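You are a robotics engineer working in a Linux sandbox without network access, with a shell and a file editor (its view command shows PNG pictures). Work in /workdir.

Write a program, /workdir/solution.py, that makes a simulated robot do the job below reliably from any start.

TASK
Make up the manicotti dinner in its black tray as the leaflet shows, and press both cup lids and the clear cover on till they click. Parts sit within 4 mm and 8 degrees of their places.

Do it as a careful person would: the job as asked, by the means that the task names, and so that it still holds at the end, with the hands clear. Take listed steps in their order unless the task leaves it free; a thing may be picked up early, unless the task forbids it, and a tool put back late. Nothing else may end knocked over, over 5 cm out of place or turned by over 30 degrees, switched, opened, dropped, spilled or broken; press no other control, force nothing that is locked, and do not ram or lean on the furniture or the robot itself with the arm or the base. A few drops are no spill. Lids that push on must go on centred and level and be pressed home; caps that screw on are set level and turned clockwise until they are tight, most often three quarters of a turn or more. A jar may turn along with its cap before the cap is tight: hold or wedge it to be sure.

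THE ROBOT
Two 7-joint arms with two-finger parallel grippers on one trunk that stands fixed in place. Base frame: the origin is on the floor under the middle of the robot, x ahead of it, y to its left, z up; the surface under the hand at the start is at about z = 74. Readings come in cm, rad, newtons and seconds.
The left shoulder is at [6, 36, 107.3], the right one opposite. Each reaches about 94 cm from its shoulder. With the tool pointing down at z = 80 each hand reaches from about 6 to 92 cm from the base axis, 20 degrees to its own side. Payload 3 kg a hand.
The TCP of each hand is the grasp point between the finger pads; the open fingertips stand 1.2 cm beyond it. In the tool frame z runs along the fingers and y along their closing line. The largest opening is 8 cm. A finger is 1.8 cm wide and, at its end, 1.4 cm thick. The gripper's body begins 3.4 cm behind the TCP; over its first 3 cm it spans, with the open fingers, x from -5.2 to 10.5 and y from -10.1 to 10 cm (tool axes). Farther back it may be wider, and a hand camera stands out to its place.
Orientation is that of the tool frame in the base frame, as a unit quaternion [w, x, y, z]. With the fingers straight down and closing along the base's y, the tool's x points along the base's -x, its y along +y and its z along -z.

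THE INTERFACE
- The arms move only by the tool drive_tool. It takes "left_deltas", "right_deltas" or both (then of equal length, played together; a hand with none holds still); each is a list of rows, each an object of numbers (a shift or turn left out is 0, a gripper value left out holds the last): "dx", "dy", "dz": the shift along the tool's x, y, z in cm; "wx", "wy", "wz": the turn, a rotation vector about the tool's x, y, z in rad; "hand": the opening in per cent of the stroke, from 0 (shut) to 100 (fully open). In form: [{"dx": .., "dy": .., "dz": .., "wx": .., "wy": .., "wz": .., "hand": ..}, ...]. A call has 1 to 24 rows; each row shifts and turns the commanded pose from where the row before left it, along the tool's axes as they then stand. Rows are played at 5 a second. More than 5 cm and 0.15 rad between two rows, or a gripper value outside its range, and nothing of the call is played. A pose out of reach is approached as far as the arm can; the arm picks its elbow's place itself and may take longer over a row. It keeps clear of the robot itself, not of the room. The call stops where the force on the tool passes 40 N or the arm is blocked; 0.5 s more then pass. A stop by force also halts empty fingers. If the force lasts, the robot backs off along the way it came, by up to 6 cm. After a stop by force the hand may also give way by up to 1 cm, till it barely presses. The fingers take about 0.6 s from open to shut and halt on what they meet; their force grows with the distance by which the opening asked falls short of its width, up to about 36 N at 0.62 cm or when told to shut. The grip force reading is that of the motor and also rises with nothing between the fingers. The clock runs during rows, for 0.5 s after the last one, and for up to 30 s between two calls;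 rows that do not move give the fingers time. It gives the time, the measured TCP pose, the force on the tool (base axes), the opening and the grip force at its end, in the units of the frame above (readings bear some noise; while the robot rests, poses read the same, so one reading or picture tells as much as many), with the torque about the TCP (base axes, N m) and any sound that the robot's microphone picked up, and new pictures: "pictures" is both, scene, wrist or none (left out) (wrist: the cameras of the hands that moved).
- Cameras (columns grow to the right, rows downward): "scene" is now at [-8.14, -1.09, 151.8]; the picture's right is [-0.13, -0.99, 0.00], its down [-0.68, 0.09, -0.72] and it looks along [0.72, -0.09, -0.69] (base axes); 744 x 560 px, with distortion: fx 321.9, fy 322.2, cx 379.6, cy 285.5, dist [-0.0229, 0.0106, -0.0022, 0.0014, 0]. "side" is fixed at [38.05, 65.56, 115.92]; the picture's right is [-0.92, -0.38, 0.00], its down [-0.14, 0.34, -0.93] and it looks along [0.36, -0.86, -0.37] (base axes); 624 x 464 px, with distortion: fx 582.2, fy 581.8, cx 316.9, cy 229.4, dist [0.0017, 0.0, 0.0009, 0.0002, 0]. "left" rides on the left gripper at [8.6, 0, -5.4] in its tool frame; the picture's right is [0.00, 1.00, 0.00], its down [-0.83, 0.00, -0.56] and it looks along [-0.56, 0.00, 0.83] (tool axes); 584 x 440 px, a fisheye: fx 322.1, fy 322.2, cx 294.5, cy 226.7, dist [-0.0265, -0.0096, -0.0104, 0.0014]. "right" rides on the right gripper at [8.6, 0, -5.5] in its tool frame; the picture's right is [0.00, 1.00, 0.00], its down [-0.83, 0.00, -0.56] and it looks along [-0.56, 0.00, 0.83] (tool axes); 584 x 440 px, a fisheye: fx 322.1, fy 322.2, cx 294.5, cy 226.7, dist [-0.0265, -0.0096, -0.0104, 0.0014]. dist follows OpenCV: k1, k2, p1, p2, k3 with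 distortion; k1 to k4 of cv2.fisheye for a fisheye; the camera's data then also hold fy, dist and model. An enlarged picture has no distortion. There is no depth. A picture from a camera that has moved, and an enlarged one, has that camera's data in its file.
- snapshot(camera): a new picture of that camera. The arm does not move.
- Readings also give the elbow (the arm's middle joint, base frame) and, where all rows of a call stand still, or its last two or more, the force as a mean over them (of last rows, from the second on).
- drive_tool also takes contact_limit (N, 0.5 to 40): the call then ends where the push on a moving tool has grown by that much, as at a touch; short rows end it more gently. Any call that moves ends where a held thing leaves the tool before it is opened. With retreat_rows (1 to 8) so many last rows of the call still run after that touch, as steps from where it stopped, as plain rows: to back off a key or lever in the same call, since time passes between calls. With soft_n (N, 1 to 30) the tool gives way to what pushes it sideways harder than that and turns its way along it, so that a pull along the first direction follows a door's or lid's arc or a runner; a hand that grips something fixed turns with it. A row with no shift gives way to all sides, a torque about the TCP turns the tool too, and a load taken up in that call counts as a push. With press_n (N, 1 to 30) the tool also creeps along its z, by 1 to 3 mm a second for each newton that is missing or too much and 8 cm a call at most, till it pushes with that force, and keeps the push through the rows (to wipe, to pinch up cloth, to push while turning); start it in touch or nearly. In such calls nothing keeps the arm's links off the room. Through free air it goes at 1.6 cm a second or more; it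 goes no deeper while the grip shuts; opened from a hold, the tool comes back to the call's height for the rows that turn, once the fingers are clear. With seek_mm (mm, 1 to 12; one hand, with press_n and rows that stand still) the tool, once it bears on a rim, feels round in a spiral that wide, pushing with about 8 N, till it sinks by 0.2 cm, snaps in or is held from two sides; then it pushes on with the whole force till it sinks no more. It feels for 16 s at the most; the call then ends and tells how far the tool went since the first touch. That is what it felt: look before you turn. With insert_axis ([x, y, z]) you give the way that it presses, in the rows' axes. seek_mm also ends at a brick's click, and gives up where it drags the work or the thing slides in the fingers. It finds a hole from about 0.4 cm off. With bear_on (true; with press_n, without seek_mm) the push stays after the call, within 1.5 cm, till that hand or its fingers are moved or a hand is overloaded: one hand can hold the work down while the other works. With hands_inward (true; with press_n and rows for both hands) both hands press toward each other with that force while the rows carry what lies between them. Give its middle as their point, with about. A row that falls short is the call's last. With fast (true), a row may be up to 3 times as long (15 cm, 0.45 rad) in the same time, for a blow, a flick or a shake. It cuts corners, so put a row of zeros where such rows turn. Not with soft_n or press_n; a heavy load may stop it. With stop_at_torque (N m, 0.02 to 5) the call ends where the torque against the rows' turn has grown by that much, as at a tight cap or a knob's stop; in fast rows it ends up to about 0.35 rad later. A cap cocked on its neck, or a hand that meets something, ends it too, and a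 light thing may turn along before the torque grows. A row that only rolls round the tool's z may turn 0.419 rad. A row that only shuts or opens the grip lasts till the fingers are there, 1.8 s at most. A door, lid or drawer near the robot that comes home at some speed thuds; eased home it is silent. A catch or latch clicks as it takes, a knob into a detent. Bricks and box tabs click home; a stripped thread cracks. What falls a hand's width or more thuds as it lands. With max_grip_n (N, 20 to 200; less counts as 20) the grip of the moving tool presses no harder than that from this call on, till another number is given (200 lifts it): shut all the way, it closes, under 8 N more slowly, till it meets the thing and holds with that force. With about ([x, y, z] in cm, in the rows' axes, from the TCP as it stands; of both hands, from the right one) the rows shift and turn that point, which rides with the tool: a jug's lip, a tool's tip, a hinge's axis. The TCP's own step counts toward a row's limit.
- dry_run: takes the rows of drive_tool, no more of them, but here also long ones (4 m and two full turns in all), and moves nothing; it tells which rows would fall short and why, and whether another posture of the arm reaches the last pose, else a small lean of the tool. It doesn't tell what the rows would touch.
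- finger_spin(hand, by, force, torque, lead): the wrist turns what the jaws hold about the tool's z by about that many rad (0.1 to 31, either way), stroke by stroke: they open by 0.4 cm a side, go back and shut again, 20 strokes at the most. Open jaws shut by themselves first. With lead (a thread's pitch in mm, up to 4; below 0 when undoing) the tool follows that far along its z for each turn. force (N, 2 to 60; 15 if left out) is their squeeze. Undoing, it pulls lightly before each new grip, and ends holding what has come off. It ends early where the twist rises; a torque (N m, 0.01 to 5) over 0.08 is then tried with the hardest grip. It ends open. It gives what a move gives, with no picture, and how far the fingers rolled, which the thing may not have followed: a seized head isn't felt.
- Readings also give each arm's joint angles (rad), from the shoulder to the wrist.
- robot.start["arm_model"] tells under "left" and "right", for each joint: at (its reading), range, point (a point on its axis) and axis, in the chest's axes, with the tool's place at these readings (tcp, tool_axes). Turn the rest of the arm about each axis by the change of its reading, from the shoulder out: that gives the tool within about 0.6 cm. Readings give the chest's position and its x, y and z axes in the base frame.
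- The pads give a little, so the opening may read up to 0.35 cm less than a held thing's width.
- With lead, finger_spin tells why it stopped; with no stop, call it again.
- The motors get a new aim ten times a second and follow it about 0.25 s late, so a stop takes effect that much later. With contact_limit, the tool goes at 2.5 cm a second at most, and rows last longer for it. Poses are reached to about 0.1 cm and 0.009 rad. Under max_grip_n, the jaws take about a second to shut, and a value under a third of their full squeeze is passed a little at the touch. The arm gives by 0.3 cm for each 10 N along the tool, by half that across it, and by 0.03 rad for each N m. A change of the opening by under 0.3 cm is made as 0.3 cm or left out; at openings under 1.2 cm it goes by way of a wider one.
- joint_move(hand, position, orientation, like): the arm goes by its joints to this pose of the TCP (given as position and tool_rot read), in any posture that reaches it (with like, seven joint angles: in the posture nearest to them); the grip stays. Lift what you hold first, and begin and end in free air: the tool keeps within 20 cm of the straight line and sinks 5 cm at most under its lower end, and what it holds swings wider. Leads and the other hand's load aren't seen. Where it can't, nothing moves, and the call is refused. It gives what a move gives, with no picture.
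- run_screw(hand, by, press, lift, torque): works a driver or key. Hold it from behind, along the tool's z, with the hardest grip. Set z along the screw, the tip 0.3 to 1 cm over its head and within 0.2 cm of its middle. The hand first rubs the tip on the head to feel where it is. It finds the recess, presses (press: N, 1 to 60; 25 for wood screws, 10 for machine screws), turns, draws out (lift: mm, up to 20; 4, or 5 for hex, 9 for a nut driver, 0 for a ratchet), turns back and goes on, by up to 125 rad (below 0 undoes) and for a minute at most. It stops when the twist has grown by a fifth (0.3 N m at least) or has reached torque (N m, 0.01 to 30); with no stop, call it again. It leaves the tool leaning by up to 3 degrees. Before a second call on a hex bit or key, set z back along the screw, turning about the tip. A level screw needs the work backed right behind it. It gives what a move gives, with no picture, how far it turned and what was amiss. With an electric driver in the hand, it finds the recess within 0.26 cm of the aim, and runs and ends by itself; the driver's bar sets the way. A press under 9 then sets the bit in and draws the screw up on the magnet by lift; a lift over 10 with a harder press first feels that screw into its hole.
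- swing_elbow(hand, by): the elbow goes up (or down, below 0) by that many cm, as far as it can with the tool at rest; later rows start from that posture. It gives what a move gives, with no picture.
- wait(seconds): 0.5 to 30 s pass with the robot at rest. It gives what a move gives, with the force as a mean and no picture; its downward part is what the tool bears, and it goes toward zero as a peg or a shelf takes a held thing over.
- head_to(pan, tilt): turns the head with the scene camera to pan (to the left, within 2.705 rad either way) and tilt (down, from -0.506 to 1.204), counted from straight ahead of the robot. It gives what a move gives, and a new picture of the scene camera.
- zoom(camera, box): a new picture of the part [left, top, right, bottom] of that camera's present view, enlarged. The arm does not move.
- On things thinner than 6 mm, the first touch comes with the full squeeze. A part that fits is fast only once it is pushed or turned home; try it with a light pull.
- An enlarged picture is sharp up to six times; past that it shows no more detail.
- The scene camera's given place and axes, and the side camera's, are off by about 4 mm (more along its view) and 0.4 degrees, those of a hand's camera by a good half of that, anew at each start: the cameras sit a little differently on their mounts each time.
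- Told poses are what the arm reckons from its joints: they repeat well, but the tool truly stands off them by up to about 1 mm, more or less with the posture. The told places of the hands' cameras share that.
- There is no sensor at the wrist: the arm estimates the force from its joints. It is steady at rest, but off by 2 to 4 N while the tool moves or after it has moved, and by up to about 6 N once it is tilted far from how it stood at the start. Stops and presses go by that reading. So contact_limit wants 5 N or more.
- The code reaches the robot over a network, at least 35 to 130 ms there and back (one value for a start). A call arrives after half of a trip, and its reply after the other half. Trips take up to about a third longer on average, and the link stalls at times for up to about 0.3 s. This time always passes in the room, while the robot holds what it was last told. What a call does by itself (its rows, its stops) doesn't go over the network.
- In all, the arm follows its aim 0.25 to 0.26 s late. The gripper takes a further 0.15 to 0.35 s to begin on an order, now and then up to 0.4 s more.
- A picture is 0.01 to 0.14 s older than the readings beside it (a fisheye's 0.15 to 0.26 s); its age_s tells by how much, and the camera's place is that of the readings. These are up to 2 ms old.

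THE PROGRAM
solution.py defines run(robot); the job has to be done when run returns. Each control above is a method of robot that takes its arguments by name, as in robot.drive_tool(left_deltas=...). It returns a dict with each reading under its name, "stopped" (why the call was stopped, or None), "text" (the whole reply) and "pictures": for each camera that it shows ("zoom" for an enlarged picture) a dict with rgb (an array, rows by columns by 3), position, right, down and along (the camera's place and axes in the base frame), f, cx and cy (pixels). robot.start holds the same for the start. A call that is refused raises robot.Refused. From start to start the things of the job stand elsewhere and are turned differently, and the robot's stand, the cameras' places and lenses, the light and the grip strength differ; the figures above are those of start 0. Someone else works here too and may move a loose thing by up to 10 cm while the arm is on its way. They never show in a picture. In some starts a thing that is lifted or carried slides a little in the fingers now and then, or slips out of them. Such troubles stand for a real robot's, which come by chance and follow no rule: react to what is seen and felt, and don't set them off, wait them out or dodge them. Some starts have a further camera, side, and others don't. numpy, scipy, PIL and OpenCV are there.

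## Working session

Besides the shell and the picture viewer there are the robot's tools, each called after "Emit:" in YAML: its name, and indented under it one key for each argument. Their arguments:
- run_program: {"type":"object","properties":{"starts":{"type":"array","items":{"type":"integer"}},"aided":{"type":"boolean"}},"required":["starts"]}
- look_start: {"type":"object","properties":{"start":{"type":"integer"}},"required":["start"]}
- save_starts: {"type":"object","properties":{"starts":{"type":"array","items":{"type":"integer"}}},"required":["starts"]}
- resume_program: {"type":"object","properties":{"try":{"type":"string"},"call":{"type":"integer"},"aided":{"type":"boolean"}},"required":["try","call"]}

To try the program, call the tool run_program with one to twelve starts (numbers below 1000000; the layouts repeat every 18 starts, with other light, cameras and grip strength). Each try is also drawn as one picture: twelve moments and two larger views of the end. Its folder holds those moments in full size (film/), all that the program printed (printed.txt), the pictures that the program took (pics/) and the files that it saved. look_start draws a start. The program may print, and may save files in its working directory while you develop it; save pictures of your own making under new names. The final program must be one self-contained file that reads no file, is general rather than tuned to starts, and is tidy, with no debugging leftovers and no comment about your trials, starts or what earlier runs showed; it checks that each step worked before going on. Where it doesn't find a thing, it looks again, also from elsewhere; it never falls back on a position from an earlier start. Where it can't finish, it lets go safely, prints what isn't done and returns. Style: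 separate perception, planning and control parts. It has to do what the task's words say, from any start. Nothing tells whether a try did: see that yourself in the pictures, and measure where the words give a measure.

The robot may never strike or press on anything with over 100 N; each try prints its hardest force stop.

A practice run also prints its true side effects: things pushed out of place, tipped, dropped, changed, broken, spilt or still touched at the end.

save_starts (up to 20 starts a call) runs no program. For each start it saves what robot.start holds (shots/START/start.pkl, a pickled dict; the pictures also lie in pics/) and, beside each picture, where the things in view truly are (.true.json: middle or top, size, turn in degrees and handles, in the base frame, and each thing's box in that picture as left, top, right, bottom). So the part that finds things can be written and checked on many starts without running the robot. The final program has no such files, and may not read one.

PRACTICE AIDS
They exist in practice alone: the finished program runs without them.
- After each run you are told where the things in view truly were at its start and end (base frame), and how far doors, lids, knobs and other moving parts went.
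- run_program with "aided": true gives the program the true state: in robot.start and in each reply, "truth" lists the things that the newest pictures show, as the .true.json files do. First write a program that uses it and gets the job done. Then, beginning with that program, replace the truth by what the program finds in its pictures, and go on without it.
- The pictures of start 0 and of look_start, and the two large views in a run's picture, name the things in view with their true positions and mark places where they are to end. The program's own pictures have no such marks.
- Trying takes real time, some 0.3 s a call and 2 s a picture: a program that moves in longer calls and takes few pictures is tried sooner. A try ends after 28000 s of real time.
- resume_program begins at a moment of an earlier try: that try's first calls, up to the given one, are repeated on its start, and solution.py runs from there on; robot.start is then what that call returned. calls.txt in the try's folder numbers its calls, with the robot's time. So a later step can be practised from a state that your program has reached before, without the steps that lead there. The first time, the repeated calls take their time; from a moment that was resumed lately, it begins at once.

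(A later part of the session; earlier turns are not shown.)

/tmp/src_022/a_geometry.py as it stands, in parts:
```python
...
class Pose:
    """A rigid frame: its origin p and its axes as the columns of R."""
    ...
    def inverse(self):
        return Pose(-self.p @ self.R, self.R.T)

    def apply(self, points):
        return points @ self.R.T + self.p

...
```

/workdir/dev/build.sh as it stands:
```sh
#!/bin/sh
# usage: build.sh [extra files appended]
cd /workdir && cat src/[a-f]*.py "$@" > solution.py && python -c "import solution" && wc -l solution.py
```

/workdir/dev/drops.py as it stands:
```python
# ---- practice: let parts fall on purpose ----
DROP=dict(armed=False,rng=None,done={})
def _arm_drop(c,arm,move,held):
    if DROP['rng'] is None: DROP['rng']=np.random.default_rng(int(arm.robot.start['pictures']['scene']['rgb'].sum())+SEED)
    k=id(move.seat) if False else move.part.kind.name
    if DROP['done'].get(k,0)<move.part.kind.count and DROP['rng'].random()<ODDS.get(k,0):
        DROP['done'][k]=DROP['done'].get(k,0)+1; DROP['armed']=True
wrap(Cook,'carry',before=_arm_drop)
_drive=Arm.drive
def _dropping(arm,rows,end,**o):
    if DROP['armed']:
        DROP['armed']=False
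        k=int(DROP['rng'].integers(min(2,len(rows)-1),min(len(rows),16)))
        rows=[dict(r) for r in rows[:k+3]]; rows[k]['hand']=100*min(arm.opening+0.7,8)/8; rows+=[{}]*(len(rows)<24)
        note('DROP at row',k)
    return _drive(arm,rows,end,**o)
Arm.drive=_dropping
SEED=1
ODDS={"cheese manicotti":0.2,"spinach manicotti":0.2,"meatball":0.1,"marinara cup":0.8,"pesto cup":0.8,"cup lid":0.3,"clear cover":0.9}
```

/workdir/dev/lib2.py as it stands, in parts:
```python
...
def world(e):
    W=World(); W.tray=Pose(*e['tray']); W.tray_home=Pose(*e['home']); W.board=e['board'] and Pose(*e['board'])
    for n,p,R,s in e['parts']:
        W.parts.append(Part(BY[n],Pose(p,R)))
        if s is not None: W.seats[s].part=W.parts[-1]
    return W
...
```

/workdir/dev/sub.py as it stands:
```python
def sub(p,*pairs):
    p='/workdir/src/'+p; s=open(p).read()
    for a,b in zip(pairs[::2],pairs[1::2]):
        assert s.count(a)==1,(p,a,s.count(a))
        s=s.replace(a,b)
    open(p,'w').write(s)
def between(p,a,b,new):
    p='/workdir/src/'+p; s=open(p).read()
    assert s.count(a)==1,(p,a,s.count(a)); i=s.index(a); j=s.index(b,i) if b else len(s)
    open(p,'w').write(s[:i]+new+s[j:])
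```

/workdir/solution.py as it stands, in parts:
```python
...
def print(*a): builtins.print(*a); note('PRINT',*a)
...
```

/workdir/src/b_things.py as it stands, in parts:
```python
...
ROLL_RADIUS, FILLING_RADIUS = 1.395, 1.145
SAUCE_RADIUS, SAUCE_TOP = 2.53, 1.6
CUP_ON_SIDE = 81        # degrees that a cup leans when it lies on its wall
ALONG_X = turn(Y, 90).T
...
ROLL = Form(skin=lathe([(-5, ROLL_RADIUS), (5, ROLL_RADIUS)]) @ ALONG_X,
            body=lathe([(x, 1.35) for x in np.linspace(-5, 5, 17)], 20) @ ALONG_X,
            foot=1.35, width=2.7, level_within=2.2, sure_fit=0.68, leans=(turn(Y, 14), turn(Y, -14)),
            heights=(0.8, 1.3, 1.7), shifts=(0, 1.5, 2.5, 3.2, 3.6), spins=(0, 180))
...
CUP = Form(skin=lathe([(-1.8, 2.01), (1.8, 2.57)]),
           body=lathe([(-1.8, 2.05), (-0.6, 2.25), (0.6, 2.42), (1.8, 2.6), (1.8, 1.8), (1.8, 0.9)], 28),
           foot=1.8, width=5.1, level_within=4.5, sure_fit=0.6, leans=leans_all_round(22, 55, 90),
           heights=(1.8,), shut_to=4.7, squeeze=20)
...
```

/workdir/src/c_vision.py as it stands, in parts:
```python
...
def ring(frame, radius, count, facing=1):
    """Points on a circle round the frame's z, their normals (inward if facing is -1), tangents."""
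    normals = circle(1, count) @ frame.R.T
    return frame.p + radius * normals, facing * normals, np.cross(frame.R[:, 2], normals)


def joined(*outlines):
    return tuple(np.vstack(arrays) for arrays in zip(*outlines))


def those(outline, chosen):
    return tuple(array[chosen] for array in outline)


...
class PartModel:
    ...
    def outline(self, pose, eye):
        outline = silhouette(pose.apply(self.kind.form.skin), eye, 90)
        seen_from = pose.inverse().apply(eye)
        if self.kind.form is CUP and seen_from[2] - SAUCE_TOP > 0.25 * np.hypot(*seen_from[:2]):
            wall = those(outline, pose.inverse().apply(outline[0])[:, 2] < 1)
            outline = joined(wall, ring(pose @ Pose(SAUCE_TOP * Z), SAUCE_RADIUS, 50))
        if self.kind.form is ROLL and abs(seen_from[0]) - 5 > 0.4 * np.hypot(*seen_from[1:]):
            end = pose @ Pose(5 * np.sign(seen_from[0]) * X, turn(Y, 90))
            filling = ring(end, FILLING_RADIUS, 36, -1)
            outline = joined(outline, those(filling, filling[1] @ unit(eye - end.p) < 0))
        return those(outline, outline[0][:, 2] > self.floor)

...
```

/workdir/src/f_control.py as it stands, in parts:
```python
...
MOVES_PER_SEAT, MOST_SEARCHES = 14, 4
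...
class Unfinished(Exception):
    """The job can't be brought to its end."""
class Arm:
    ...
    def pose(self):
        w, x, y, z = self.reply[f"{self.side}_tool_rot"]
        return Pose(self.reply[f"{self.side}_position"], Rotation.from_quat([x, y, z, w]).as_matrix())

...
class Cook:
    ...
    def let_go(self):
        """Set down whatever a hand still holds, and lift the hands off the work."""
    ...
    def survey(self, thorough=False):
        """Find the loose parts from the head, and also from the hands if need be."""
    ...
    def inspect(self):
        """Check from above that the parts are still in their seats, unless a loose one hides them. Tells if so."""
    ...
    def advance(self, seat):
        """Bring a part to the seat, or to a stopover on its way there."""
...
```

```bash
cd /workdir && cat > /tmp/p6.py <<'EOF'
exec(open('/workdir/dev/sub.py').read())
sub('b_things.py',"SAUCE_RADIUS, SAUCE_TOP = 2.53, 1.6\n","SAUCE_RADIUS, SAUCE_TOP, CUP_TOP = 2.55, 1.6, 1.8\n")
between('c_vision.py',"        seen_from = pose.inverse().apply(eye)\n        if self.kind.form is CUP","        if self.kind.form is ROLL and abs",'''        seen_from = pose.inverse().apply(eye)
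        steepness = (seen_from[2] - SAUCE_TOP) / np.hypot(*seen_from[:2])
        if self.kind.form is CUP and steepness > 0.25:
            wall = those(outline, pose.inverse().apply(outline[0])[:, 2] < 1)
            points, normals, tangents = ring(pose @ Pose(SAUCE_TOP * Z), SAUCE_RADIUS, 50)
            behind_wall = (normals @ (eye - pose.p) > 0) & (steepness < 0.75)
            points[behind_wall] += (CUP_TOP - SAUCE_TOP) * pose.R[:, 2]
            outline = joined(wall, (points, normals, tangents))
''')
EOF
python /tmp/p6.py; for s in 35 36 39; do grep "clear cover for" runs/020_start$s/out.txt | head -1 | cut -c1-90; n=$(grep "clear cover for" runs/020_start$s/out.txt | head -1 | sed 's/\[\([0-9]*\) .*/\1/'); awk -v n=$n '$1>n && /head_to/ {print; exit}' runs/020_start$s/calls.txt; done
```

```text
[461 700s] PRINT clear cover for the tray's rim: the part slipped out of the fingers; look
464 705.7 s head_to
[456 706s] PRINT clear cover for the tray's rim: the part slipped out of the fingers; look
459 711.4 s head_to
[438 716s] PRINT clear cover for the tray's rim: it isn't where it was; looking again
441 721.2 s head_to
```

```bash
cd /workdir && python dev/mkresume.py 020_start35:464 020_start36:459 020_start39:441 && dev/build.sh dev/hooks.py dev/resume.py; grep "clear cover for" runs/020_start39/out.txt | head -3 | cut -c1-100
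```

```text
1805 solution.py
[438 716s] PRINT clear cover for the tray's rim: it isn't where it was; looking again
[455 746s] PRINT clear cover for the tray's rim: the part slipped out of the fingers; looking again
[474 775s] PRINT clear cover for the tray's rim: none is in sight; looking again
```

Emit:
resume_program:
  try: "020_start35"
  call: 464
  aided: true

```text
start 35: the program ran to its end; ended at 781 s after 32 calls; force stops 0; side effects: none; picture: runs/028_start35/film.png
truly, at the start (base frame, cm): frozen cheese manicotti middle [82.0, 28.7, 76.6], turned -69.0 degrees; frozen spinach manicotti middle [85.2, 18.8, 76.6], turned -76.0 degrees; frozen cheese manicotti middle [83.6, 23.8, 76.6], turned -70.0 degrees; frozen spinach manicotti middle [86.9, 13.9, 76.6], turned -74.0 degrees; frozen meatball middle [71.6, 24.2, 76.9], turned -72.0 degrees; frozen meatball middle [74.3, 18.0, 76.9], turned -22.0 degrees; frozen meatball middle [75.8, 11.3, 76.9], turned 28.0 degrees; marinara portion cup middle [64.3, 19.7, 77.0], turned -72.0 degrees; pesto portion cup middle [67.3, 10.6, 77.0], turned -72.0 degrees; portion cup lid middle [61.9, -17.6, 74.5], turned -125.0 degrees; portion cup lid middle [60.7, -28.5, 74.5], turned -106.0 degrees; dome cover middle [77.8, -46.0, 76.6], turned -1.0 degrees; prep board middle [77.0, 18.9, 74.6], turned -72.0 degrees; dinner tray middle [77.6, -14.0, 75.3], turned -90.0 degrees
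truly, at the end (base frame, cm): frozen cheese manicotti middle [80.3, -12.9, 75.8], turned -90.0 degrees; frozen spinach manicotti middle [80.3, -8.4, 75.8], turned -90.0 degrees; frozen cheese manicotti middle [80.3, -3.7, 75.8], turned -91.0 degrees; frozen spinach manicotti middle [80.4, -17.5, 75.8], turned -90.0 degrees; frozen meatball middle [72.3, -4.4, 76.1], turned -103.0 degrees; frozen meatball middle [72.3, -10.5, 76.1], turned 51.0 degrees; frozen meatball middle [72.3, -16.6, 76.1], turned 27.0 degrees; marinara portion cup middle [81.8, -23.4, 76.2], turned -88.0 degrees; pesto portion cup middle [73.6, -23.3, 76.2], turned -57.0 degrees; portion cup lid middle [73.6, -23.3, 77.9], turned -125.0 degrees; portion cup lid middle [81.8, -23.4, 77.9], turned -76.0 degrees; dome cover middle [77.7, -13.9, 78.6], turned -90.0 degrees
The dinner is made up; lids and cover clicked home.
```

Emit:
resume_program:
  try: "020_start36"
  call: 459
  aided: true

```text
start 36: the program ran to its end; ended at 788 s after 32 calls; force stops 0; side effects: none; picture: runs/029_start36/film.png
truly, at the start (base frame, cm): frozen cheese manicotti middle [80.3, 22.9, 76.6], turned -89.0 degrees; frozen spinach manicotti middle [79.9, 12.5, 76.6], turned -96.0 degrees; frozen cheese manicotti middle [80.1, 17.7, 76.6], turned -90.0 degrees; frozen spinach manicotti middle [79.7, 7.3, 76.6], turned -94.0 degrees; frozen meatball middle [69.0, 22.3, 76.9], turned -92.0 degrees; frozen meatball middle [69.3, 15.5, 76.9], turned -42.0 degrees; frozen meatball middle [68.5, 8.7, 76.9], turned 8.0 degrees; marinara portion cup middle [60.6, 20.6, 77.0], turned -92.0 degrees; pesto portion cup middle [60.2, 11.0, 77.0], turned -92.0 degrees; portion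 cup lid middle [62.2, -15.4, 74.5], turned -86.0 degrees; portion cup lid middle [63.3, -24.5, 74.5], turned -93.0 degrees; dome cover middle [71.5, -44.1, 76.6], turned 6.0 degrees; dinner tray middle [77.6, -14.0, 75.3], turned -90.0 degrees; prep board middle [72.2, 15.4, 74.6], turned -92.0 degrees
truly, at the end (base frame, cm): frozen cheese manicotti middle [80.3, -3.7, 75.8], turned -90.0 degrees; frozen spinach manicotti middle [80.3, -8.2, 75.8], turned -91.0 degrees; frozen cheese manicotti middle [80.2, -12.8, 75.8], turned -90.0 degrees; frozen spinach manicotti middle [80.2, -17.5, 75.8], turned -90.0 degrees; frozen meatball middle [72.3, -4.4, 76.1], turned -107.0 degrees; frozen meatball middle [72.3, -10.5, 76.2], turned -60.0 degrees; frozen meatball middle [72.3, -16.6, 76.2], turned 23.0 degrees; marinara portion cup middle [81.7, -23.2, 76.2], turned -92.0 degrees; pesto portion cup middle [73.5, -23.2, 76.2], turned -75.0 degrees; portion cup lid middle [73.5, -23.2, 77.9], turned -84.0 degrees; portion cup lid middle [81.7, -23.2, 77.9], turned -83.0 degrees; dome cover middle [77.7, -13.9, 78.6], turned -90.0 degrees
The dinner is made up; lids and cover clicked home.
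```

```bash
cd /workdir && for r in 028_start35 029_start36; do echo == $r; cat runs/$r/out.txt | grep -v " tray " | cut -c1-215|head -30; done
```

```text
== 028_start35
[4 707s]   loose clear cover [ 77.98 -35.25  76.26] ERR [0.28 0.65 0.06] yaw -0.4 tilt 13.5/14 BIG
[13 736s]   STUDY 6 clear cover q0.79 [ 78.03 -35.28  76.22] axis [-0.12 -0.21  0.97] moved [ 0.05 -0.03 -0.04] ERR [0.33 0.62 0.02] yaw -0.4 tilt 13.8/14 BIG
[14 750s] MOVE clear cover right -> tray's rim cost 0.9 | [ 77.43 -36.37  81.27] yaw -29 pitch -0 room 2.00 reach 11.1 | [ 77.68 -13.94  81.27] yaw -90 pitch -0 room 2.00 reach 5.5
[17 756s]   felt [0.07 0.05 0.  ] 0.34 [0.0, 2.0, -0.6]
[18 757s]   gripped 1.72 40.9 [0.06 0.07 0.02]
[21 763s]   held 7 [-0.03 -0.    0.03] 0.4 q0.73 ERR [-0.01 -0.07 -0.07] yaw -0.2 tilt 0.1/0 
[23 767s]   felt [ 0.06 -0.05  0.19] 0.13 [-0.6, -0.7, 1.3]
[25 771s]    drive_tool {'press_n': 22} [77.7, -14.02, 81.08] [-11.7, -6.1, 21.9]  ['heard: snap']
[31 778s]   see check 8 clear cover 3.0 0.86 [ 77.69 -13.69  75.97] -90 moved [ 0.02  0.25 -0.09] ERR [-0.01  0.21 -0.03] yaw -0.1 tilt 0.0/0 
[31 778s]   checked True off [ 0.02  0.25 -0.09] click True
[32 781s] PRINT The dinner is made up; lids and cover clicked home.
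[32 781s] cpu 28
== 029_start36
[4 713s]   loose clear cover [ 73.52 -33.5   76.13] ERR [ 0.42  0.5  -0.07] yaw 0.1 tilt 13.6/14 BIG
[13 740s]   STUDY 6 clear cover q0.85 [ 73.41 -33.5   76.21] axis [-0.11 -0.21  0.97] moved [-0.11  0.    0.08] ERR [0.31 0.5  0.01] yaw 0.1 tilt 13.8/14 BIG
[14 756s] MOVE clear cover right -> tray's rim cost 0.9 | [ 72.82 -34.59  81.26] yaw -29 pitch -0 room 2.00 reach 15.7 | [ 77.64 -14.01  81.25] yaw -90 pitch 0 room 2.00 reach 5.6
[17 761s]   felt [-0.   -0.01 -0.05] 0.38 [-0.4, -0.2, 0.2]
[18 763s]   gripped 1.73 31.6 [-0.01  0.06 -0.02]
[21 769s]   held 7 [-0.15 -0.02  0.01] 0.4 q0.69 ERR [ 0.02 -0.11 -0.06] yaw -0.2 tilt 0.3/0 
[23 772s]    drive_tool {'contact_limit': 5} [77.65, -13.82, 81.21] [0.2, -0.5, 0.1] stopped in row 9 (right hand): the force on the tool changed by as much as was asked; the  []
[23 772s]   felt [-0.01  0.05  0.2 ] 0.20 [0.2, -0.5, 0.1]
[25 777s]    drive_tool {'press_n': 22} [77.73, -13.88, 81.07] [-7.0, -2.9, 22.5]  ['heard: snap']
[31 784s]   see check 8 clear cover 3.0 0.85 [ 77.69 -13.7   75.98] -90 moved [ 0.05  0.31 -0.07] ERR [-0.01  0.2  -0.02] yaw 0.1 tilt 0.0/0 
[31 784s]   checked True off [ 0.05  0.31 -0.07] click True
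[32 788s] PRINT The dinner is made up; lids and cover clicked home.
[32 788s] cpu 28
```

```bash
cd /workdir && dev/build.sh && awk 'length>120 {print FILENAME": "FNR": "length}' src/*.py; python - <<'EOF'
import ast,re,collections
s=open('/workdir/solution.py').read(); t=ast.parse(s)
names=collections.Counter(re.findall(r'[A-Za-z_]\w*',s))
for n in ast.walk(t):
    if isinstance(n,(ast.FunctionDef,ast.ClassDef)) and names[n.name]<2: print('unused',n.name)
    if isinstance(n,ast.Name) and isinstance(n.ctx,ast.Store) and names[n.id]<2: print('unused',n.id)
    if isinstance(n,ast.Attribute) and isinstance(n.ctx,ast.Store) and names[n.attr]<2: print('unused attr',n.attr)
    if isinstance(n,ast.FunctionDef):
        used={x.id for x in ast.walk(n) if isinstance(x,ast.Name) and isinstance(x.ctx,ast.Load)}
        for x in [a.arg for a in n.args.args]+[x.id for x in ast.walk(n) if isinstance(x,ast.Name) and isinstance(x.ctx,ast.Store)]:
            if x not in used and x not in('self','_'): print('unused local',n.name,x)
EOF
python -m pyflakes solution.py 2>&1 | head
```

```text
1719 solution.py
unused run
unused __matmul__
python3.13: No module named pyflakes
```

```bash
cd /workdir && cat > /tmp/p7.py <<'EOF'
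exec(open('/workdir/dev/sub.py').read())
between('f_control.py',"        tries, sought = dict","    # ---- moving about",'''        tries, upset, sought = dict.fromkeys(self.world.seats, 0), False, 0
        while empty := [seat for seat in self.world.seats if seat.part is None]:
            seat = empty[0]
            tries[seat] += 1
            if tries[seat] > MOVES_PER_SEAT or sought > MOST_SEARCHES:
                raise Unfinished(f"no {seat.kind.name} could be set in the {seat.name}")
            try:
                if upset:
                    self.let_go()
                    self.survey(thorough=sought > 1)
                if not seat.clicks or self.inspect():
                    self.advance(seat)
                upset, sought = False, 0
            except Mishap as mishap:
                print(f"{seat.kind.name} for the {seat.name}: {mishap}")
                upset, sought = True, sought + 1 if isinstance(mishap, OutOfSight) else 0

''')
EOF
python /tmp/p7.py; cat runs/0[012]*/out.txt 2>/dev/null | awk '/MOVE/{m=$0} /checked/{ if (m ~ /top of|rim/) {c[$NF]++; if ($NF=="False") print m, $0} } END{for(k in c) print k,c[k]}' | cut -c1-260; cat runs/0[012]*/out.txt | grep -o "press_n': [0-9]*.*snap" | grep -o "press_n': [0-9]*" | sort | uniq -c;  cat runs/0[012]*/out.txt | grep -o "heard: [a-z ,]*" | sort | uniq -c
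```

```text
True 101
     33 press_n': 14
     65 press_n': 22
      3 press_n': 30
      5 heard: crack
    101 heard: snap
```

```bash
cd /workdir && grep -l "crack" runs/*/out.txt; grep -B7 "press_n': 30" runs/0[012]*/out.txt | grep "MOVE\|held\|felt\|press" | cut -c1-200 | sed 's/runs.//; s/.out.txt//'
```

```text
runs/009_start16/out.txt
runs/009_start18/out.txt
runs/009_start24/out.txt
runs/009_start25/out.txt
runs/011_start25/out.txt
008_start14-[405 568s] MOVE clear cover right -> tray's rim cost 0.3 | [ 72.92 -48.14  79.22] yaw -11 pitch 0 room 2.00 reach 12.3 | [ 77.73 -13.73  81.23] yaw -90 pitch -0 room 2.00 reac
008_start14-[408 574s]   felt [-0.01 -0.05 -0.08] 0.15 [-1.1, -1.5, 0.5]
008_start14-[413 584s]   held 82 [-0.04 -0.03 -0.05] 0.1 q0.72 ERR [-0.03 -0.17 -0.05] yaw -0.2 tilt 0.2/0 
008_start14-[415 588s]   felt [0.06 0.12 0.67] 0.48 [0.9, -1.2, 0.5]
008_start14:[419 599s]    drive_tool {'press_n': 30, 'seek_mm': 3} [77.62, -14.02, 81.05] [-1.7, -0.7, 2.9] stopped in row 8 (right hand): it sank and bears again, or is held from two sid
008_start15-[391 593s] MOVE clear cover right -> tray's rim cost 0.4 | [ 83.51 -45.92  79.21] yaw 5 pitch -0 room 2.00 reach 2.2 | [ 77.77 -13.68  81.23] yaw -90 pitch -0 room 2.00 reach 
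008_start15-[394 599s]   felt [ 0.02 -0.09  0.  ] 0.51 [0.3, 0.6, 1.7]
008_start15-[399 609s]   held 80 [-0.01  0.01  0.01] 0.3 q0.68 ERR [ 0.05 -0.1  -0.09] yaw -0.2 tilt 0.2/0 
008_start15-[401 612s]   felt [0.07 0.05 0.47] 0.61 [0.5, 0.8, 1.2]
008_start15:[405 624s]    drive_tool {'press_n': 30, 'seek_mm': 3} [77.66, -14.08, 81.09] [-2.0, 0.4, 1.3] stopped in row 8 (right hand): it sank and bears again, or is held from two side
020_start34-[519 821s] MOVE clear cover right -> tray's rim cost 0.3 | [ 76.3  -39.91  79.22] yaw -6 pitch 0 room 2.00 reach 9.9 | [ 77.68 -14.01  81.3 ] yaw -90 pitch -0 room 2.00 reach 
020_start34-[522 826s]   felt [-0.05  0.03 -0.03] 0.05 [-0.9, -0.1, 3.0]
020_start34-[527 835s]   held 126 [-0.12  0.04  0.01] 0.2 q0.65 ERR [ 0.04 -0.13 -0.1 ] yaw 0.0 tilt 0.0/0 
020_start34-[529 839s]   felt [-0.02  0.    0.15] 0.13 [-1.4, -0.3, 2.0]
020_start34:[532 846s]    drive_tool {'press_n': 30} [77.73, -13.92, 81.09] [-12.6, -4.5, 29.2]  ['heard: snap']
```

```bash
cd /workdir && sed -i 's/^ODDS=.*/ODDS={"cheese manicotti":0.4,"spinach manicotti":0.4,"meatball":0.3,"marinara cup":0.7,"pesto cup":0.7,"cup lid":0.5,"clear cover":0.6}/; s/^SEED=1/SEED=2/' dev/drops.py && dev/build.sh dev/hooks.py dev/drops.py && cp -r src /tmp/src_030
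```

```text
1815 solution.py
```

Emit:
run_program:
  starts: [40,41,42,43,44,45,46,47]
  aided: true

```text
start 40: the program ran to its end; ended at 837 s after 518 calls; force stops 0; side effects: none; picture: runs/030_start40/film.png
truly, at the start (base frame, cm): frozen cheese manicotti middle [80.1, 26.9, 76.6], turned -89.0 degrees; frozen spinach manicotti middle [79.8, 16.5, 76.6], turned -96.0 degrees; frozen cheese manicotti middle [80.0, 21.7, 76.6], turned -90.0 degrees; frozen spinach manicotti middle [79.6, 11.3, 76.6], turned -94.0 degrees; frozen meatball middle [68.8, 26.2, 76.9], turned -92.0 degrees; frozen meatball middle [69.2, 19.4, 76.9], turned -42.0 degrees; frozen meatball middle [68.4, 12.7, 76.9], turned 8.0 degrees; marinara portion cup middle [60.4, 24.5, 77.0], turned -92.0 degrees; pesto portion cup middle [60.1, 14.9, 77.0], turned -92.0 degrees; portion cup lid middle [63.2, -8.7, 74.5], turned -89.0 degrees; portion cup lid middle [62.0, -26.3, 74.5], turned -123.0 degrees; dome cover middle [74.9, -48.6, 76.6], turned -20.0 degrees; dinner tray middle [77.6, -14.0, 75.3], turned -90.0 degrees; prep board middle [72.1, 19.3, 74.6], turned -92.0 degrees
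truly, at the end (base frame, cm): frozen cheese manicotti middle [80.3, -3.7, 75.8], turned -90.0 degrees; frozen spinach manicotti middle [80.3, -8.3, 75.8], turned -89.0 degrees; frozen cheese manicotti middle [80.2, -12.9, 75.8], turned -90.0 degrees; frozen spinach manicotti middle [80.4, -17.5, 75.8], turned -90.0 degrees; frozen meatball middle [72.3, -4.4, 76.1], turned -121.0 degrees; frozen meatball middle [72.3, -10.5, 76.1], turned -9.0 degrees; frozen meatball middle [72.3, -16.6, 76.2], turned -55.0 degrees; marinara portion cup middle [81.8, -23.3, 76.2], turned -82.0 degrees; pesto portion cup middle [73.5, -23.3, 76.2], turned -76.0 degrees; portion cup lid middle [73.5, -23.3, 77.9], turned -69.0 degrees; portion cup lid middle [81.8, -23.3, 77.9], turned -108.0 degrees; dome cover middle [77.7, -13.9, 78.6], turned -90.0 degrees
spinach manicotti for the slot 4: the part slipped out of the fingers
cheese manicotti for the slot 3: the part slipped out of the fingers
cheese manicotti for the slot 3: the part slipped out of the fingers
meatball for the round pocket 3: the part slipped out of the fingers
meatball for the round pocket 2: the part slipped out of the fingers
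meatball for the round pocket 2: the part slipped out of the fingers
meatball for the round pocket 2: the part slipped out of the fingers
marinara cup for the back cup pocket: the part slipped out of the fingers
cup lid for the top of the pesto cup: the part slipped out of the fingers
The dinner is made up; lids and cover clicked home.

start 41: the program ran to its end; ended at 1094 s after 666 calls; force stops 0; side effects: none; picture: runs/030_start41/film.png
truly, at the start (base frame, cm): frozen cheese manicotti middle [84.8, 27.8, 76.6], turned -79.0 degrees; frozen spinach manicotti middle [86.2, 17.5, 76.6], turned -86.0 degrees; frozen cheese manicotti middle [85.5, 22.7, 76.6], turned -80.0 degrees; frozen spinach manicotti middle [87.0, 12.4, 76.6], turned -84.0 degrees; frozen meatball middle [73.7, 25.2, 76.9], turned -82.0 degrees; frozen meatball middle [75.3, 18.6, 76.9], turned -32.0 degrees; frozen meatball middle [75.7, 11.8, 76.9], turned 18.0 degrees; marinara portion cup middle [65.8, 22.1, 77.0], turned -82.0 degrees; pesto portion cup middle [67.2, 12.6, 77.0], turned -82.0 degrees; portion cup lid middle [59.5, -7.6, 74.5], turned -93.0 degrees; portion cup lid middle [61.6, -27.2, 74.5], turned -119.0 degrees; dome cover middle [77.4, -46.2, 76.6], turned 3.0 degrees; dinner tray middle [77.6, -14.0, 75.3], turned -90.0 degrees; prep board middle [78.2, 19.0, 74.6], turned -82.0 degrees
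truly, at the end (base frame, cm): frozen cheese manicotti middle [80.3, -12.9, 75.8], turned -90.0 degrees; frozen spinach manicotti middle [80.3, -8.4, 75.8], turned -90.0 degrees; frozen cheese manicotti middle [80.3, -3.8, 75.8], turned -90.0 degrees; frozen spinach manicotti middle [80.2, -17.6, 75.8], turned 90.0 degrees; frozen meatball middle [72.3, -4.5, 76.1], turned -124.0 degrees; frozen meatball middle [72.3, -10.6, 76.1], turned -43.0 degrees; frozen meatball middle [72.3, -16.7, 76.1], turned 19.0 degrees; marinara portion cup middle [81.9, -23.4, 76.2], turned -56.0 degrees; pesto portion cup middle [73.6, -23.4, 76.2], turned -94.0 degrees; portion cup lid middle [73.6, -23.4, 77.9], turned -78.0 degrees; portion cup lid middle [81.9, -23.4, 77.9], turned -104.0 degrees; dome cover middle [77.7, -14.0, 78.6], turned -90.0 degrees
spinach manicotti for the slot 4: the part slipped out of the fingers
cheese manicotti for the slot 3: the part slipped out of the fingers
spinach manicotti for the slot 2: the part slipped out of the fingers
meatball for the round pocket 2: the part slipped out of the fingers
meatball for the round pocket 1: the part slipped out of the fingers
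pesto cup for the front cup pocket: the part slipped out of the fingers
pesto cup for the front cup pocket: it isn't where it was
pesto cup for the front cup pocket: it isn't where it was
pesto cup for the front cup pocket: it isn't where it was
marinara cup for the back cup pocket: the part slipped out of the fingers
cup lid for the top of the pesto cup: the part slipped out of the fingers
clear cover for the tray's rim: the part slipped out of the fingers
The dinner is made up; lids and cover clicked home.

start 42: the program ran to its end; ended at 902 s after 577 calls; force stops 0; side effects: none; picture: runs/030_start42/film.png
truly, at the start (base frame, cm): frozen cheese manicotti middle [83.0, 30.0, 76.6], turned -71.0 degrees; frozen spinach manicotti middle [85.8, 20.0, 76.6], turned -78.0 degrees; frozen cheese manicotti middle [84.4, 25.0, 76.6], turned -72.0 degrees; frozen spinach manicotti middle [87.2, 15.0, 76.6], turned -76.0 degrees; frozen meatball middle [72.4, 25.9, 76.9], turned -74.0 degrees; frozen meatball middle [74.8, 19.5, 76.9], turned -24.0 degrees; frozen meatball middle [76.1, 12.8, 76.9], turned 26.0 degrees; marinara portion cup middle [64.9, 21.7, 77.0], turned -74.0 degrees; pesto portion cup middle [67.5, 12.5, 77.0], turned -74.0 degrees; portion cup lid middle [60.8, -7.1, 74.5], turned -60.0 degrees; portion cup lid middle [62.4, -24.0, 74.5], turned -92.0 degrees; dome cover middle [73.0, -44.9, 76.6], turned -7.0 degrees; dinner tray middle [77.6, -14.0, 75.3], turned -90.0 degrees; prep board middle [77.6, 20.3, 74.6], turned -74.0 degrees
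truly, at the end (base frame, cm): frozen cheese manicotti middle [80.3, -3.6, 75.8], turned -90.0 degrees; frozen spinach manicotti middle [80.3, -8.3, 75.8], turned -90.0 degrees; frozen cheese manicotti middle [80.3, -12.8, 75.8], turned -90.0 degrees; frozen spinach manicotti middle [80.3, -17.4, 75.8], turned -91.0 degrees; frozen meatball middle [72.3, -4.4, 76.1], turned -66.0 degrees; frozen meatball middle [72.3, -10.5, 76.1], turned -40.0 degrees; frozen meatball middle [72.2, -16.6, 76.2], turned 30.0 degrees; marinara portion cup middle [81.8, -23.2, 76.2], turned -64.0 degrees; pesto portion cup middle [73.6, -23.3, 76.2], turned -58.0 degrees; portion cup lid middle [73.6, -23.3, 77.9], turned -40.0 degrees; portion cup lid middle [81.8, -23.2, 77.9], turned -76.0 degrees; dome cover middle [77.7, -13.9, 78.6], turned -90.0 degrees
spinach manicotti for the slot 4: the part slipped out of the fingers
cheese manicotti for the slot 3: the part slipped out of the fingers
cheese manicotti for the slot 3: the part slipped out of the fingers
spinach manicotti for the slot 2: the part slipped out of the fingers
meatball for the round pocket 3: the part slipped out of the fingers
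meatball for the round pocket 1: the part slipped out of the fingers
meatball for the round pocket 1: the part slipped out of the fingers
marinara cup for the back cup pocket: the part slipped out of the fingers
cup lid for the top of the pesto cup: the part slipped out of the fingers
clear cover for the tray's rim: the part slipped out of the fingers
The dinner is made up; lids and cover clicked home.

start 43: the program ran to its end; ended at 759 s after 444 calls; force stops 0; side effects: none; picture: runs/030_start43/film.png
truly, at the start (base frame, cm): frozen cheese manicotti middle [82.1, 24.4, 76.6], turned -95.0 degrees; frozen spinach manicotti middle [80.6, 14.1, 76.6], turned -102.0 degrees; frozen cheese manicotti middle [81.4, 19.3, 76.6], turned -96.0 degrees; frozen spinach manicotti middle [79.9, 9.0, 76.6], turned -100.0 degrees; frozen meatball middle [70.8, 25.1, 76.9], turned -98.0 degrees; frozen meatball middle [70.4, 18.2, 76.9], turned -48.0 degrees; frozen meatball middle [68.9, 11.6, 76.9], turned 2.0 degrees; marinara portion cup middle [62.3, 24.3, 77.0], turned -98.0 degrees; pesto portion cup middle [60.9, 14.8, 77.0], turned -98.0 degrees; portion cup lid middle [61.1, -13.9, 74.5], turned -80.0 degrees; portion cup lid middle [61.8, -25.3, 74.5], turned -88.0 degrees; dome cover middle [80.0, -47.3, 76.6], turned 21.0 degrees; prep board middle [73.3, 17.8, 74.6], turned -98.0 degrees; dinner tray middle [77.6, -14.0, 75.3], turned -90.0 degrees
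truly, at the end (base frame, cm): frozen cheese manicotti middle [80.3, -3.8, 75.8], turned -91.0 degrees; frozen spinach manicotti middle [80.1, -8.4, 75.8], turned -90.0 degrees; frozen cheese manicotti middle [80.2, -13.1, 75.8], turned -90.0 degrees; frozen spinach manicotti middle [80.1, -17.6, 75.8], turned -89.0 degrees; frozen meatball middle [72.2, -4.6, 76.1], turned -129.0 degrees; frozen meatball middle [72.3, -10.7, 76.2], turned -26.0 degrees; frozen meatball middle [72.2, -16.7, 76.1], turned 16.0 degrees; marinara portion cup middle [62.3, 24.3, 77.0], turned -98.0 degrees; pesto portion cup middle [57.7, -2.4, 75.8], turned -42.0 degrees; portion cup lid middle [61.1, -13.9, 74.5], turned -80.0 degrees; portion cup lid middle [61.8, -25.3, 74.5], turned -88.0 degrees; dome cover middle [80.0, -47.3, 76.6], turned 21.0 degrees
cheese manicotti for the slot 3: the part slipped out of the fingers
cheese manicotti for the slot 3: the part slipped out of the fingers
meatball for the round pocket 2: the part slipped out of the fingers
pesto cup for the front cup pocket: the part slipped out of the fingers
pesto cup for the front cup pocket: it isn't where it was
pesto cup for the front cup pocket: it isn't where it was
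pesto cup for the front cup pocket: it isn't where it was
pesto cup for the front cup pocket: it isn't where it was
pesto cup for the front cup pocket: it isn't where it was
Giving up: no pesto cup could be set in the front cup pocket.
Not done: pesto cup (front cup pocket), marinara cup (back cup pocket), cup lid (top of the marinara cup), cup lid (top of the pesto cup), clear cover (tray's rim)

start 44: the program ran to its end; ended at 784 s after 476 calls; force stops 0; side effects: none; picture: runs/030_start44/film.png
truly, at the start (base frame, cm): frozen cheese manicotti middle [82.0, 26.4, 76.6], turned -89.0 degrees; frozen spinach manicotti middle [81.7, 16.0, 76.6], turned -96.0 degrees; frozen cheese manicotti middle [81.8, 21.2, 76.6], turned -90.0 degrees; frozen spinach manicotti middle [81.5, 10.8, 76.6], turned -94.0 degrees; frozen meatball middle [70.7, 25.7, 76.9], turned -92.0 degrees; frozen meatball middle [71.1, 18.9, 76.9], turned -42.0 degrees; frozen meatball middle [70.3, 12.1, 76.9], turned 8.0 degrees; marinara portion cup middle [62.3, 23.9, 77.0], turned -92.0 degrees; pesto portion cup middle [62.0, 14.3, 77.0], turned -92.0 degrees; portion cup lid middle [61.8, -14.4, 74.5], turned -97.0 degrees; portion cup lid middle [60.8, -25.0, 74.5], turned -97.0 degrees; dome cover middle [81.8, -45.7, 76.6], turned 13.0 degrees; dinner tray middle [77.6, -14.0, 75.3], turned -90.0 degrees; prep board middle [74.0, 18.8, 74.6], turned -92.0 degrees
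truly, at the end (base frame, cm): frozen cheese manicotti middle [80.3, -13.0, 75.8], turned -90.0 degrees; frozen spinach manicotti middle [80.2, -8.4, 75.8], turned 91.0 degrees; frozen cheese manicotti middle [80.2, -3.8, 75.8], turned -90.0 degrees; frozen spinach manicotti middle [80.1, -17.5, 75.8], turned -90.0 degrees; frozen meatball middle [72.3, -4.5, 76.1], turned -129.0 degrees; frozen meatball middle [72.3, -10.6, 76.1], turned -60.0 degrees; frozen meatball middle [72.3, -16.7, 76.1], turned 9.0 degrees; marinara portion cup middle [62.3, 23.9, 77.0], turned -92.0 degrees; pesto portion cup middle [60.9, -0.8, 76.3], turned -11.0 degrees; portion cup lid middle [61.8, -14.4, 74.5], turned -97.0 degrees; portion cup lid middle [60.8, -25.0, 74.5], turned -97.0 degrees; dome cover middle [81.8, -45.7, 76.6], turned 13.0 degrees
spinach manicotti for the slot 4: the part slipped out of the fingers
cheese manicotti for the slot 3: the part slipped out of the fingers
cheese manicotti for the slot 3: the part slipped out of the fingers
spinach manicotti for the slot 2: the part slipped out of the fingers
meatball for the round pocket 2: the part slipped out of the fingers
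meatball for the round pocket 1: the part slipped out of the fingers
pesto cup for the front cup pocket: the part slipped out of the fingers
pesto cup for the front cup pocket: it isn't where it was
pesto cup for the front cup pocket: it isn't where it was
pesto cup for the front cup pocket: it isn't where it was
pesto cup for the front cup pocket: it isn't where it was
pesto cup for the front cup pocket: it isn't where it was
Giving up: no pesto cup could be set in the front cup pocket.
Not done: pesto cup (front cup pocket), marinara cup (back cup pocket), cup lid (top of the marinara cup), cup lid (top of the pesto cup), clear cover (tray's rim)

start 45: the program ran to its end; ended at 848 s after 516 calls; force stops 0; side effects: none; picture: runs/030_start45/film.png
truly, at the start (base frame, cm): frozen cheese manicotti middle [83.8, 26.0, 76.6], turned -86.0 degrees; frozen spinach manicotti middle [84.1, 15.6, 76.6], turned -93.0 degrees; frozen cheese manicotti middle [84.0, 20.8, 76.6], turned -87.0 degrees; frozen spinach manicotti middle [84.2, 10.4, 76.6], turned -91.0 degrees; frozen meatball middle [72.6, 24.7, 76.9], turned -89.0 degrees; frozen meatball middle [73.3, 17.9, 76.9], turned -39.0 degrees; frozen meatball middle [72.9, 11.1, 76.9], turned 11.0 degrees; marinara portion cup middle [64.3, 22.5, 77.0], turned -89.0 degrees; pesto portion cup middle [64.6, 12.9, 77.0], turned -89.0 degrees; portion cup lid middle [60.9, -10.0, 74.5], turned -103.0 degrees; portion cup lid middle [61.5, -26.0, 74.5], turned -69.0 degrees; dome cover middle [79.7, -48.9, 76.6], turned -14.0 degrees; prep board middle [76.2, 18.0, 74.6], turned -89.0 degrees; dinner tray middle [77.6, -14.0, 75.3], turned -90.0 degrees
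truly, at the end (base frame, cm): frozen cheese manicotti middle [80.3, -3.8, 75.8], turned -90.0 degrees; frozen spinach manicotti middle [80.2, -8.4, 75.8], turned -90.0 degrees; frozen cheese manicotti middle [80.2, -13.0, 75.8], turned -90.0 degrees; frozen spinach manicotti middle [80.2, -17.5, 75.8], turned 89.0 degrees; frozen meatball middle [72.3, -4.4, 76.1], turned -104.0 degrees; frozen meatball middle [72.3, -10.5, 76.1], turned -54.0 degrees; frozen meatball middle [72.3, -16.6, 76.1], turned -5.0 degrees; marinara portion cup middle [81.9, -23.4, 76.2], turned -103.0 degrees; pesto portion cup middle [73.6, -23.3, 76.2], turned -71.0 degrees; portion cup lid middle [73.6, -23.3, 77.9], turned -142.0 degrees; portion cup lid middle [81.9, -23.4, 77.9], turned -70.0 degrees; dome cover middle [77.7, -13.9, 78.6], turned -90.0 degrees
spinach manicotti for the slot 4: the part slipped out of the fingers
spinach manicotti for the slot 2: the part slipped out of the fingers
pesto cup for the front cup pocket: the part slipped out of the fingers
cup lid for the top of the marinara cup: the part slipped out of the fingers
cup lid for the top of the pesto cup: the part slipped out of the fingers
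clear cover for the tray's rim: the part slipped out of the fingers
The dinner is made up; lids and cover clicked home.

start 46: the program ran to its end; ended at 718 s after 442 calls; force stops 0; side effects: none; picture: runs/030_start46/film.png
truly, at the start (base frame, cm): frozen cheese manicotti middle [83.1, 22.1, 76.6], turned -87.0 degrees; frozen spinach manicotti middle [83.1, 11.7, 76.6], turned -94.0 degrees; frozen cheese manicotti middle [83.1, 16.9, 76.6], turned -88.0 degrees; frozen spinach manicotti middle [83.2, 6.5, 76.6], turned -92.0 degrees; frozen meatball middle [71.8, 21.0, 76.9], turned -90.0 degrees; frozen meatball middle [72.4, 14.2, 76.9], turned -40.0 degrees; frozen meatball middle [71.9, 7.4, 76.9], turned 10.0 degrees; marinara portion cup middle [63.5, 19.0, 77.0], turned -90.0 degrees; pesto portion cup middle [63.5, 9.4, 77.0], turned -90.0 degrees; portion cup lid middle [60.7, -18.1, 74.5], turned -93.0 degrees; portion cup lid middle [59.8, -26.8, 74.5], turned -107.0 degrees; dome cover middle [80.9, -48.5, 76.6], turned -11.0 degrees; dinner tray middle [77.6, -14.0, 75.3], turned -90.0 degrees; prep board middle [75.3, 14.3, 74.6], turned -90.0 degrees
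truly, at the end (base frame, cm): frozen cheese manicotti middle [80.2, -3.7, 75.8], turned -90.0 degrees; frozen spinach manicotti middle [80.1, -8.4, 75.8], turned -90.0 degrees; frozen cheese manicotti middle [80.3, -12.9, 75.8], turned -90.0 degrees; frozen spinach manicotti middle [80.2, -17.5, 75.8], turned -90.0 degrees; frozen meatball middle [72.2, -4.4, 76.1], turned -104.0 degrees; frozen meatball middle [72.2, -10.5, 76.1], turned -55.0 degrees; frozen meatball middle [72.2, -16.6, 76.1], turned 25.0 degrees; marinara portion cup middle [81.7, -23.3, 76.2], turned -90.0 degrees; pesto portion cup middle [73.6, -23.3, 76.2], turned -65.0 degrees; portion cup lid middle [81.7, -23.3, 77.9], turned -79.0 degrees; portion cup lid middle [73.6, -23.3, 77.9], turned -92.0 degrees; dome cover middle [77.6, -13.9, 78.6], turned -90.0 degrees
spinach manicotti for the slot 4: the part slipped out of the fingers
cheese manicotti for the slot 3: the part slipped out of the fingers
pesto cup for the front cup pocket: the part slipped out of the fingers
The dinner is made up; lids and cover clicked home.

start 47: the program ran to its end; ended at 823 s after 474 calls; force stops 0; side effects: dinner cup on the floor; picture: runs/030_start47/film.png
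truly, at the start (base frame, cm): frozen cheese manicotti middle [82.2, 25.9, 76.6], turned -84.0 degrees; frozen spinach manicotti middle [82.7, 15.5, 76.6], turned -91.0 degrees; frozen cheese manicotti middle [82.4, 20.7, 76.6], turned -85.0 degrees; frozen spinach manicotti middle [82.9, 10.3, 76.6], turned -89.0 degrees; frozen meatball middle [71.0, 24.4, 76.9], turned -87.0 degrees; frozen meatball middle [71.9, 17.6, 76.9], turned -37.0 degrees; frozen meatball middle [71.6, 10.8, 76.9], turned 13.0 degrees; marinara portion cup middle [62.8, 22.0, 77.0], turned -87.0 degrees; pesto portion cup middle [63.2, 12.4, 77.0], turned -87.0 degrees; portion cup lid middle [62.1, -10.9, 74.5], turned -76.0 degrees; portion cup lid middle [60.2, -30.9, 74.5], turned -58.0 degrees; dome cover middle [82.2, -42.9, 76.6], turned -4.0 degrees; prep board middle [74.8, 17.7, 74.6], turned -87.0 degrees; dinner tray middle [77.6, -14.0, 75.3], turned -90.0 degrees
truly, at the end (base frame, cm): frozen cheese manicotti middle [80.3, -12.9, 75.8], turned -90.0 degrees; frozen spinach manicotti middle [80.2, -8.4, 75.8], turned 90.0 degrees; frozen cheese manicotti middle [80.3, -3.6, 75.8], turned -90.0 degrees; frozen spinach manicotti middle [80.2, -17.5, 75.8], turned -90.0 degrees; frozen meatball middle [72.3, -4.5, 76.1], turned -102.0 degrees; frozen meatball middle [72.3, -10.6, 76.1], turned -52.0 degrees; frozen meatball middle [72.3, -16.7, 76.1], turned 12.0 degrees; marinara portion cup middle [62.8, 22.0, 77.0], turned -87.0 degrees; pesto portion cup middle [42.8, -23.8, 1.8], turned -103.0 degrees; portion cup lid middle [62.1, -10.9, 74.5], turned -76.0 degrees; portion cup lid middle [60.2, -30.9, 74.5], turned -58.0 degrees; dome cover middle [82.2, -42.9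, 76.6], turned -4.0 degrees
spinach manicotti for the slot 2: the part slipped out of the fingers
spinach manicotti for the slot 2: the part slipped out of the fingers
cheese manicotti for the slot 1: the part slipped out of the fingers
cheese manicotti for the slot 1: the part slipped out of the fingers
pesto cup for the front cup pocket: the part slipped out of the fingers
pesto cup for the front cup pocket: it isn't where it was
pesto cup for the front cup pocket: it isn't where it was
pesto cup for the front cup pocket: it isn't where it was
pesto cup for the front cup pocket: it isn't where it was
pesto cup for the front cup pocket: it isn't where it was
Giving up: no pesto cup could be set in the front cup pocket.
Not done: pesto cup (front cup pocket), marinara cup (back cup pocket), cup lid (top of the marinara cup), cup lid (top of the pesto cup), clear cover (tray's rim)
```

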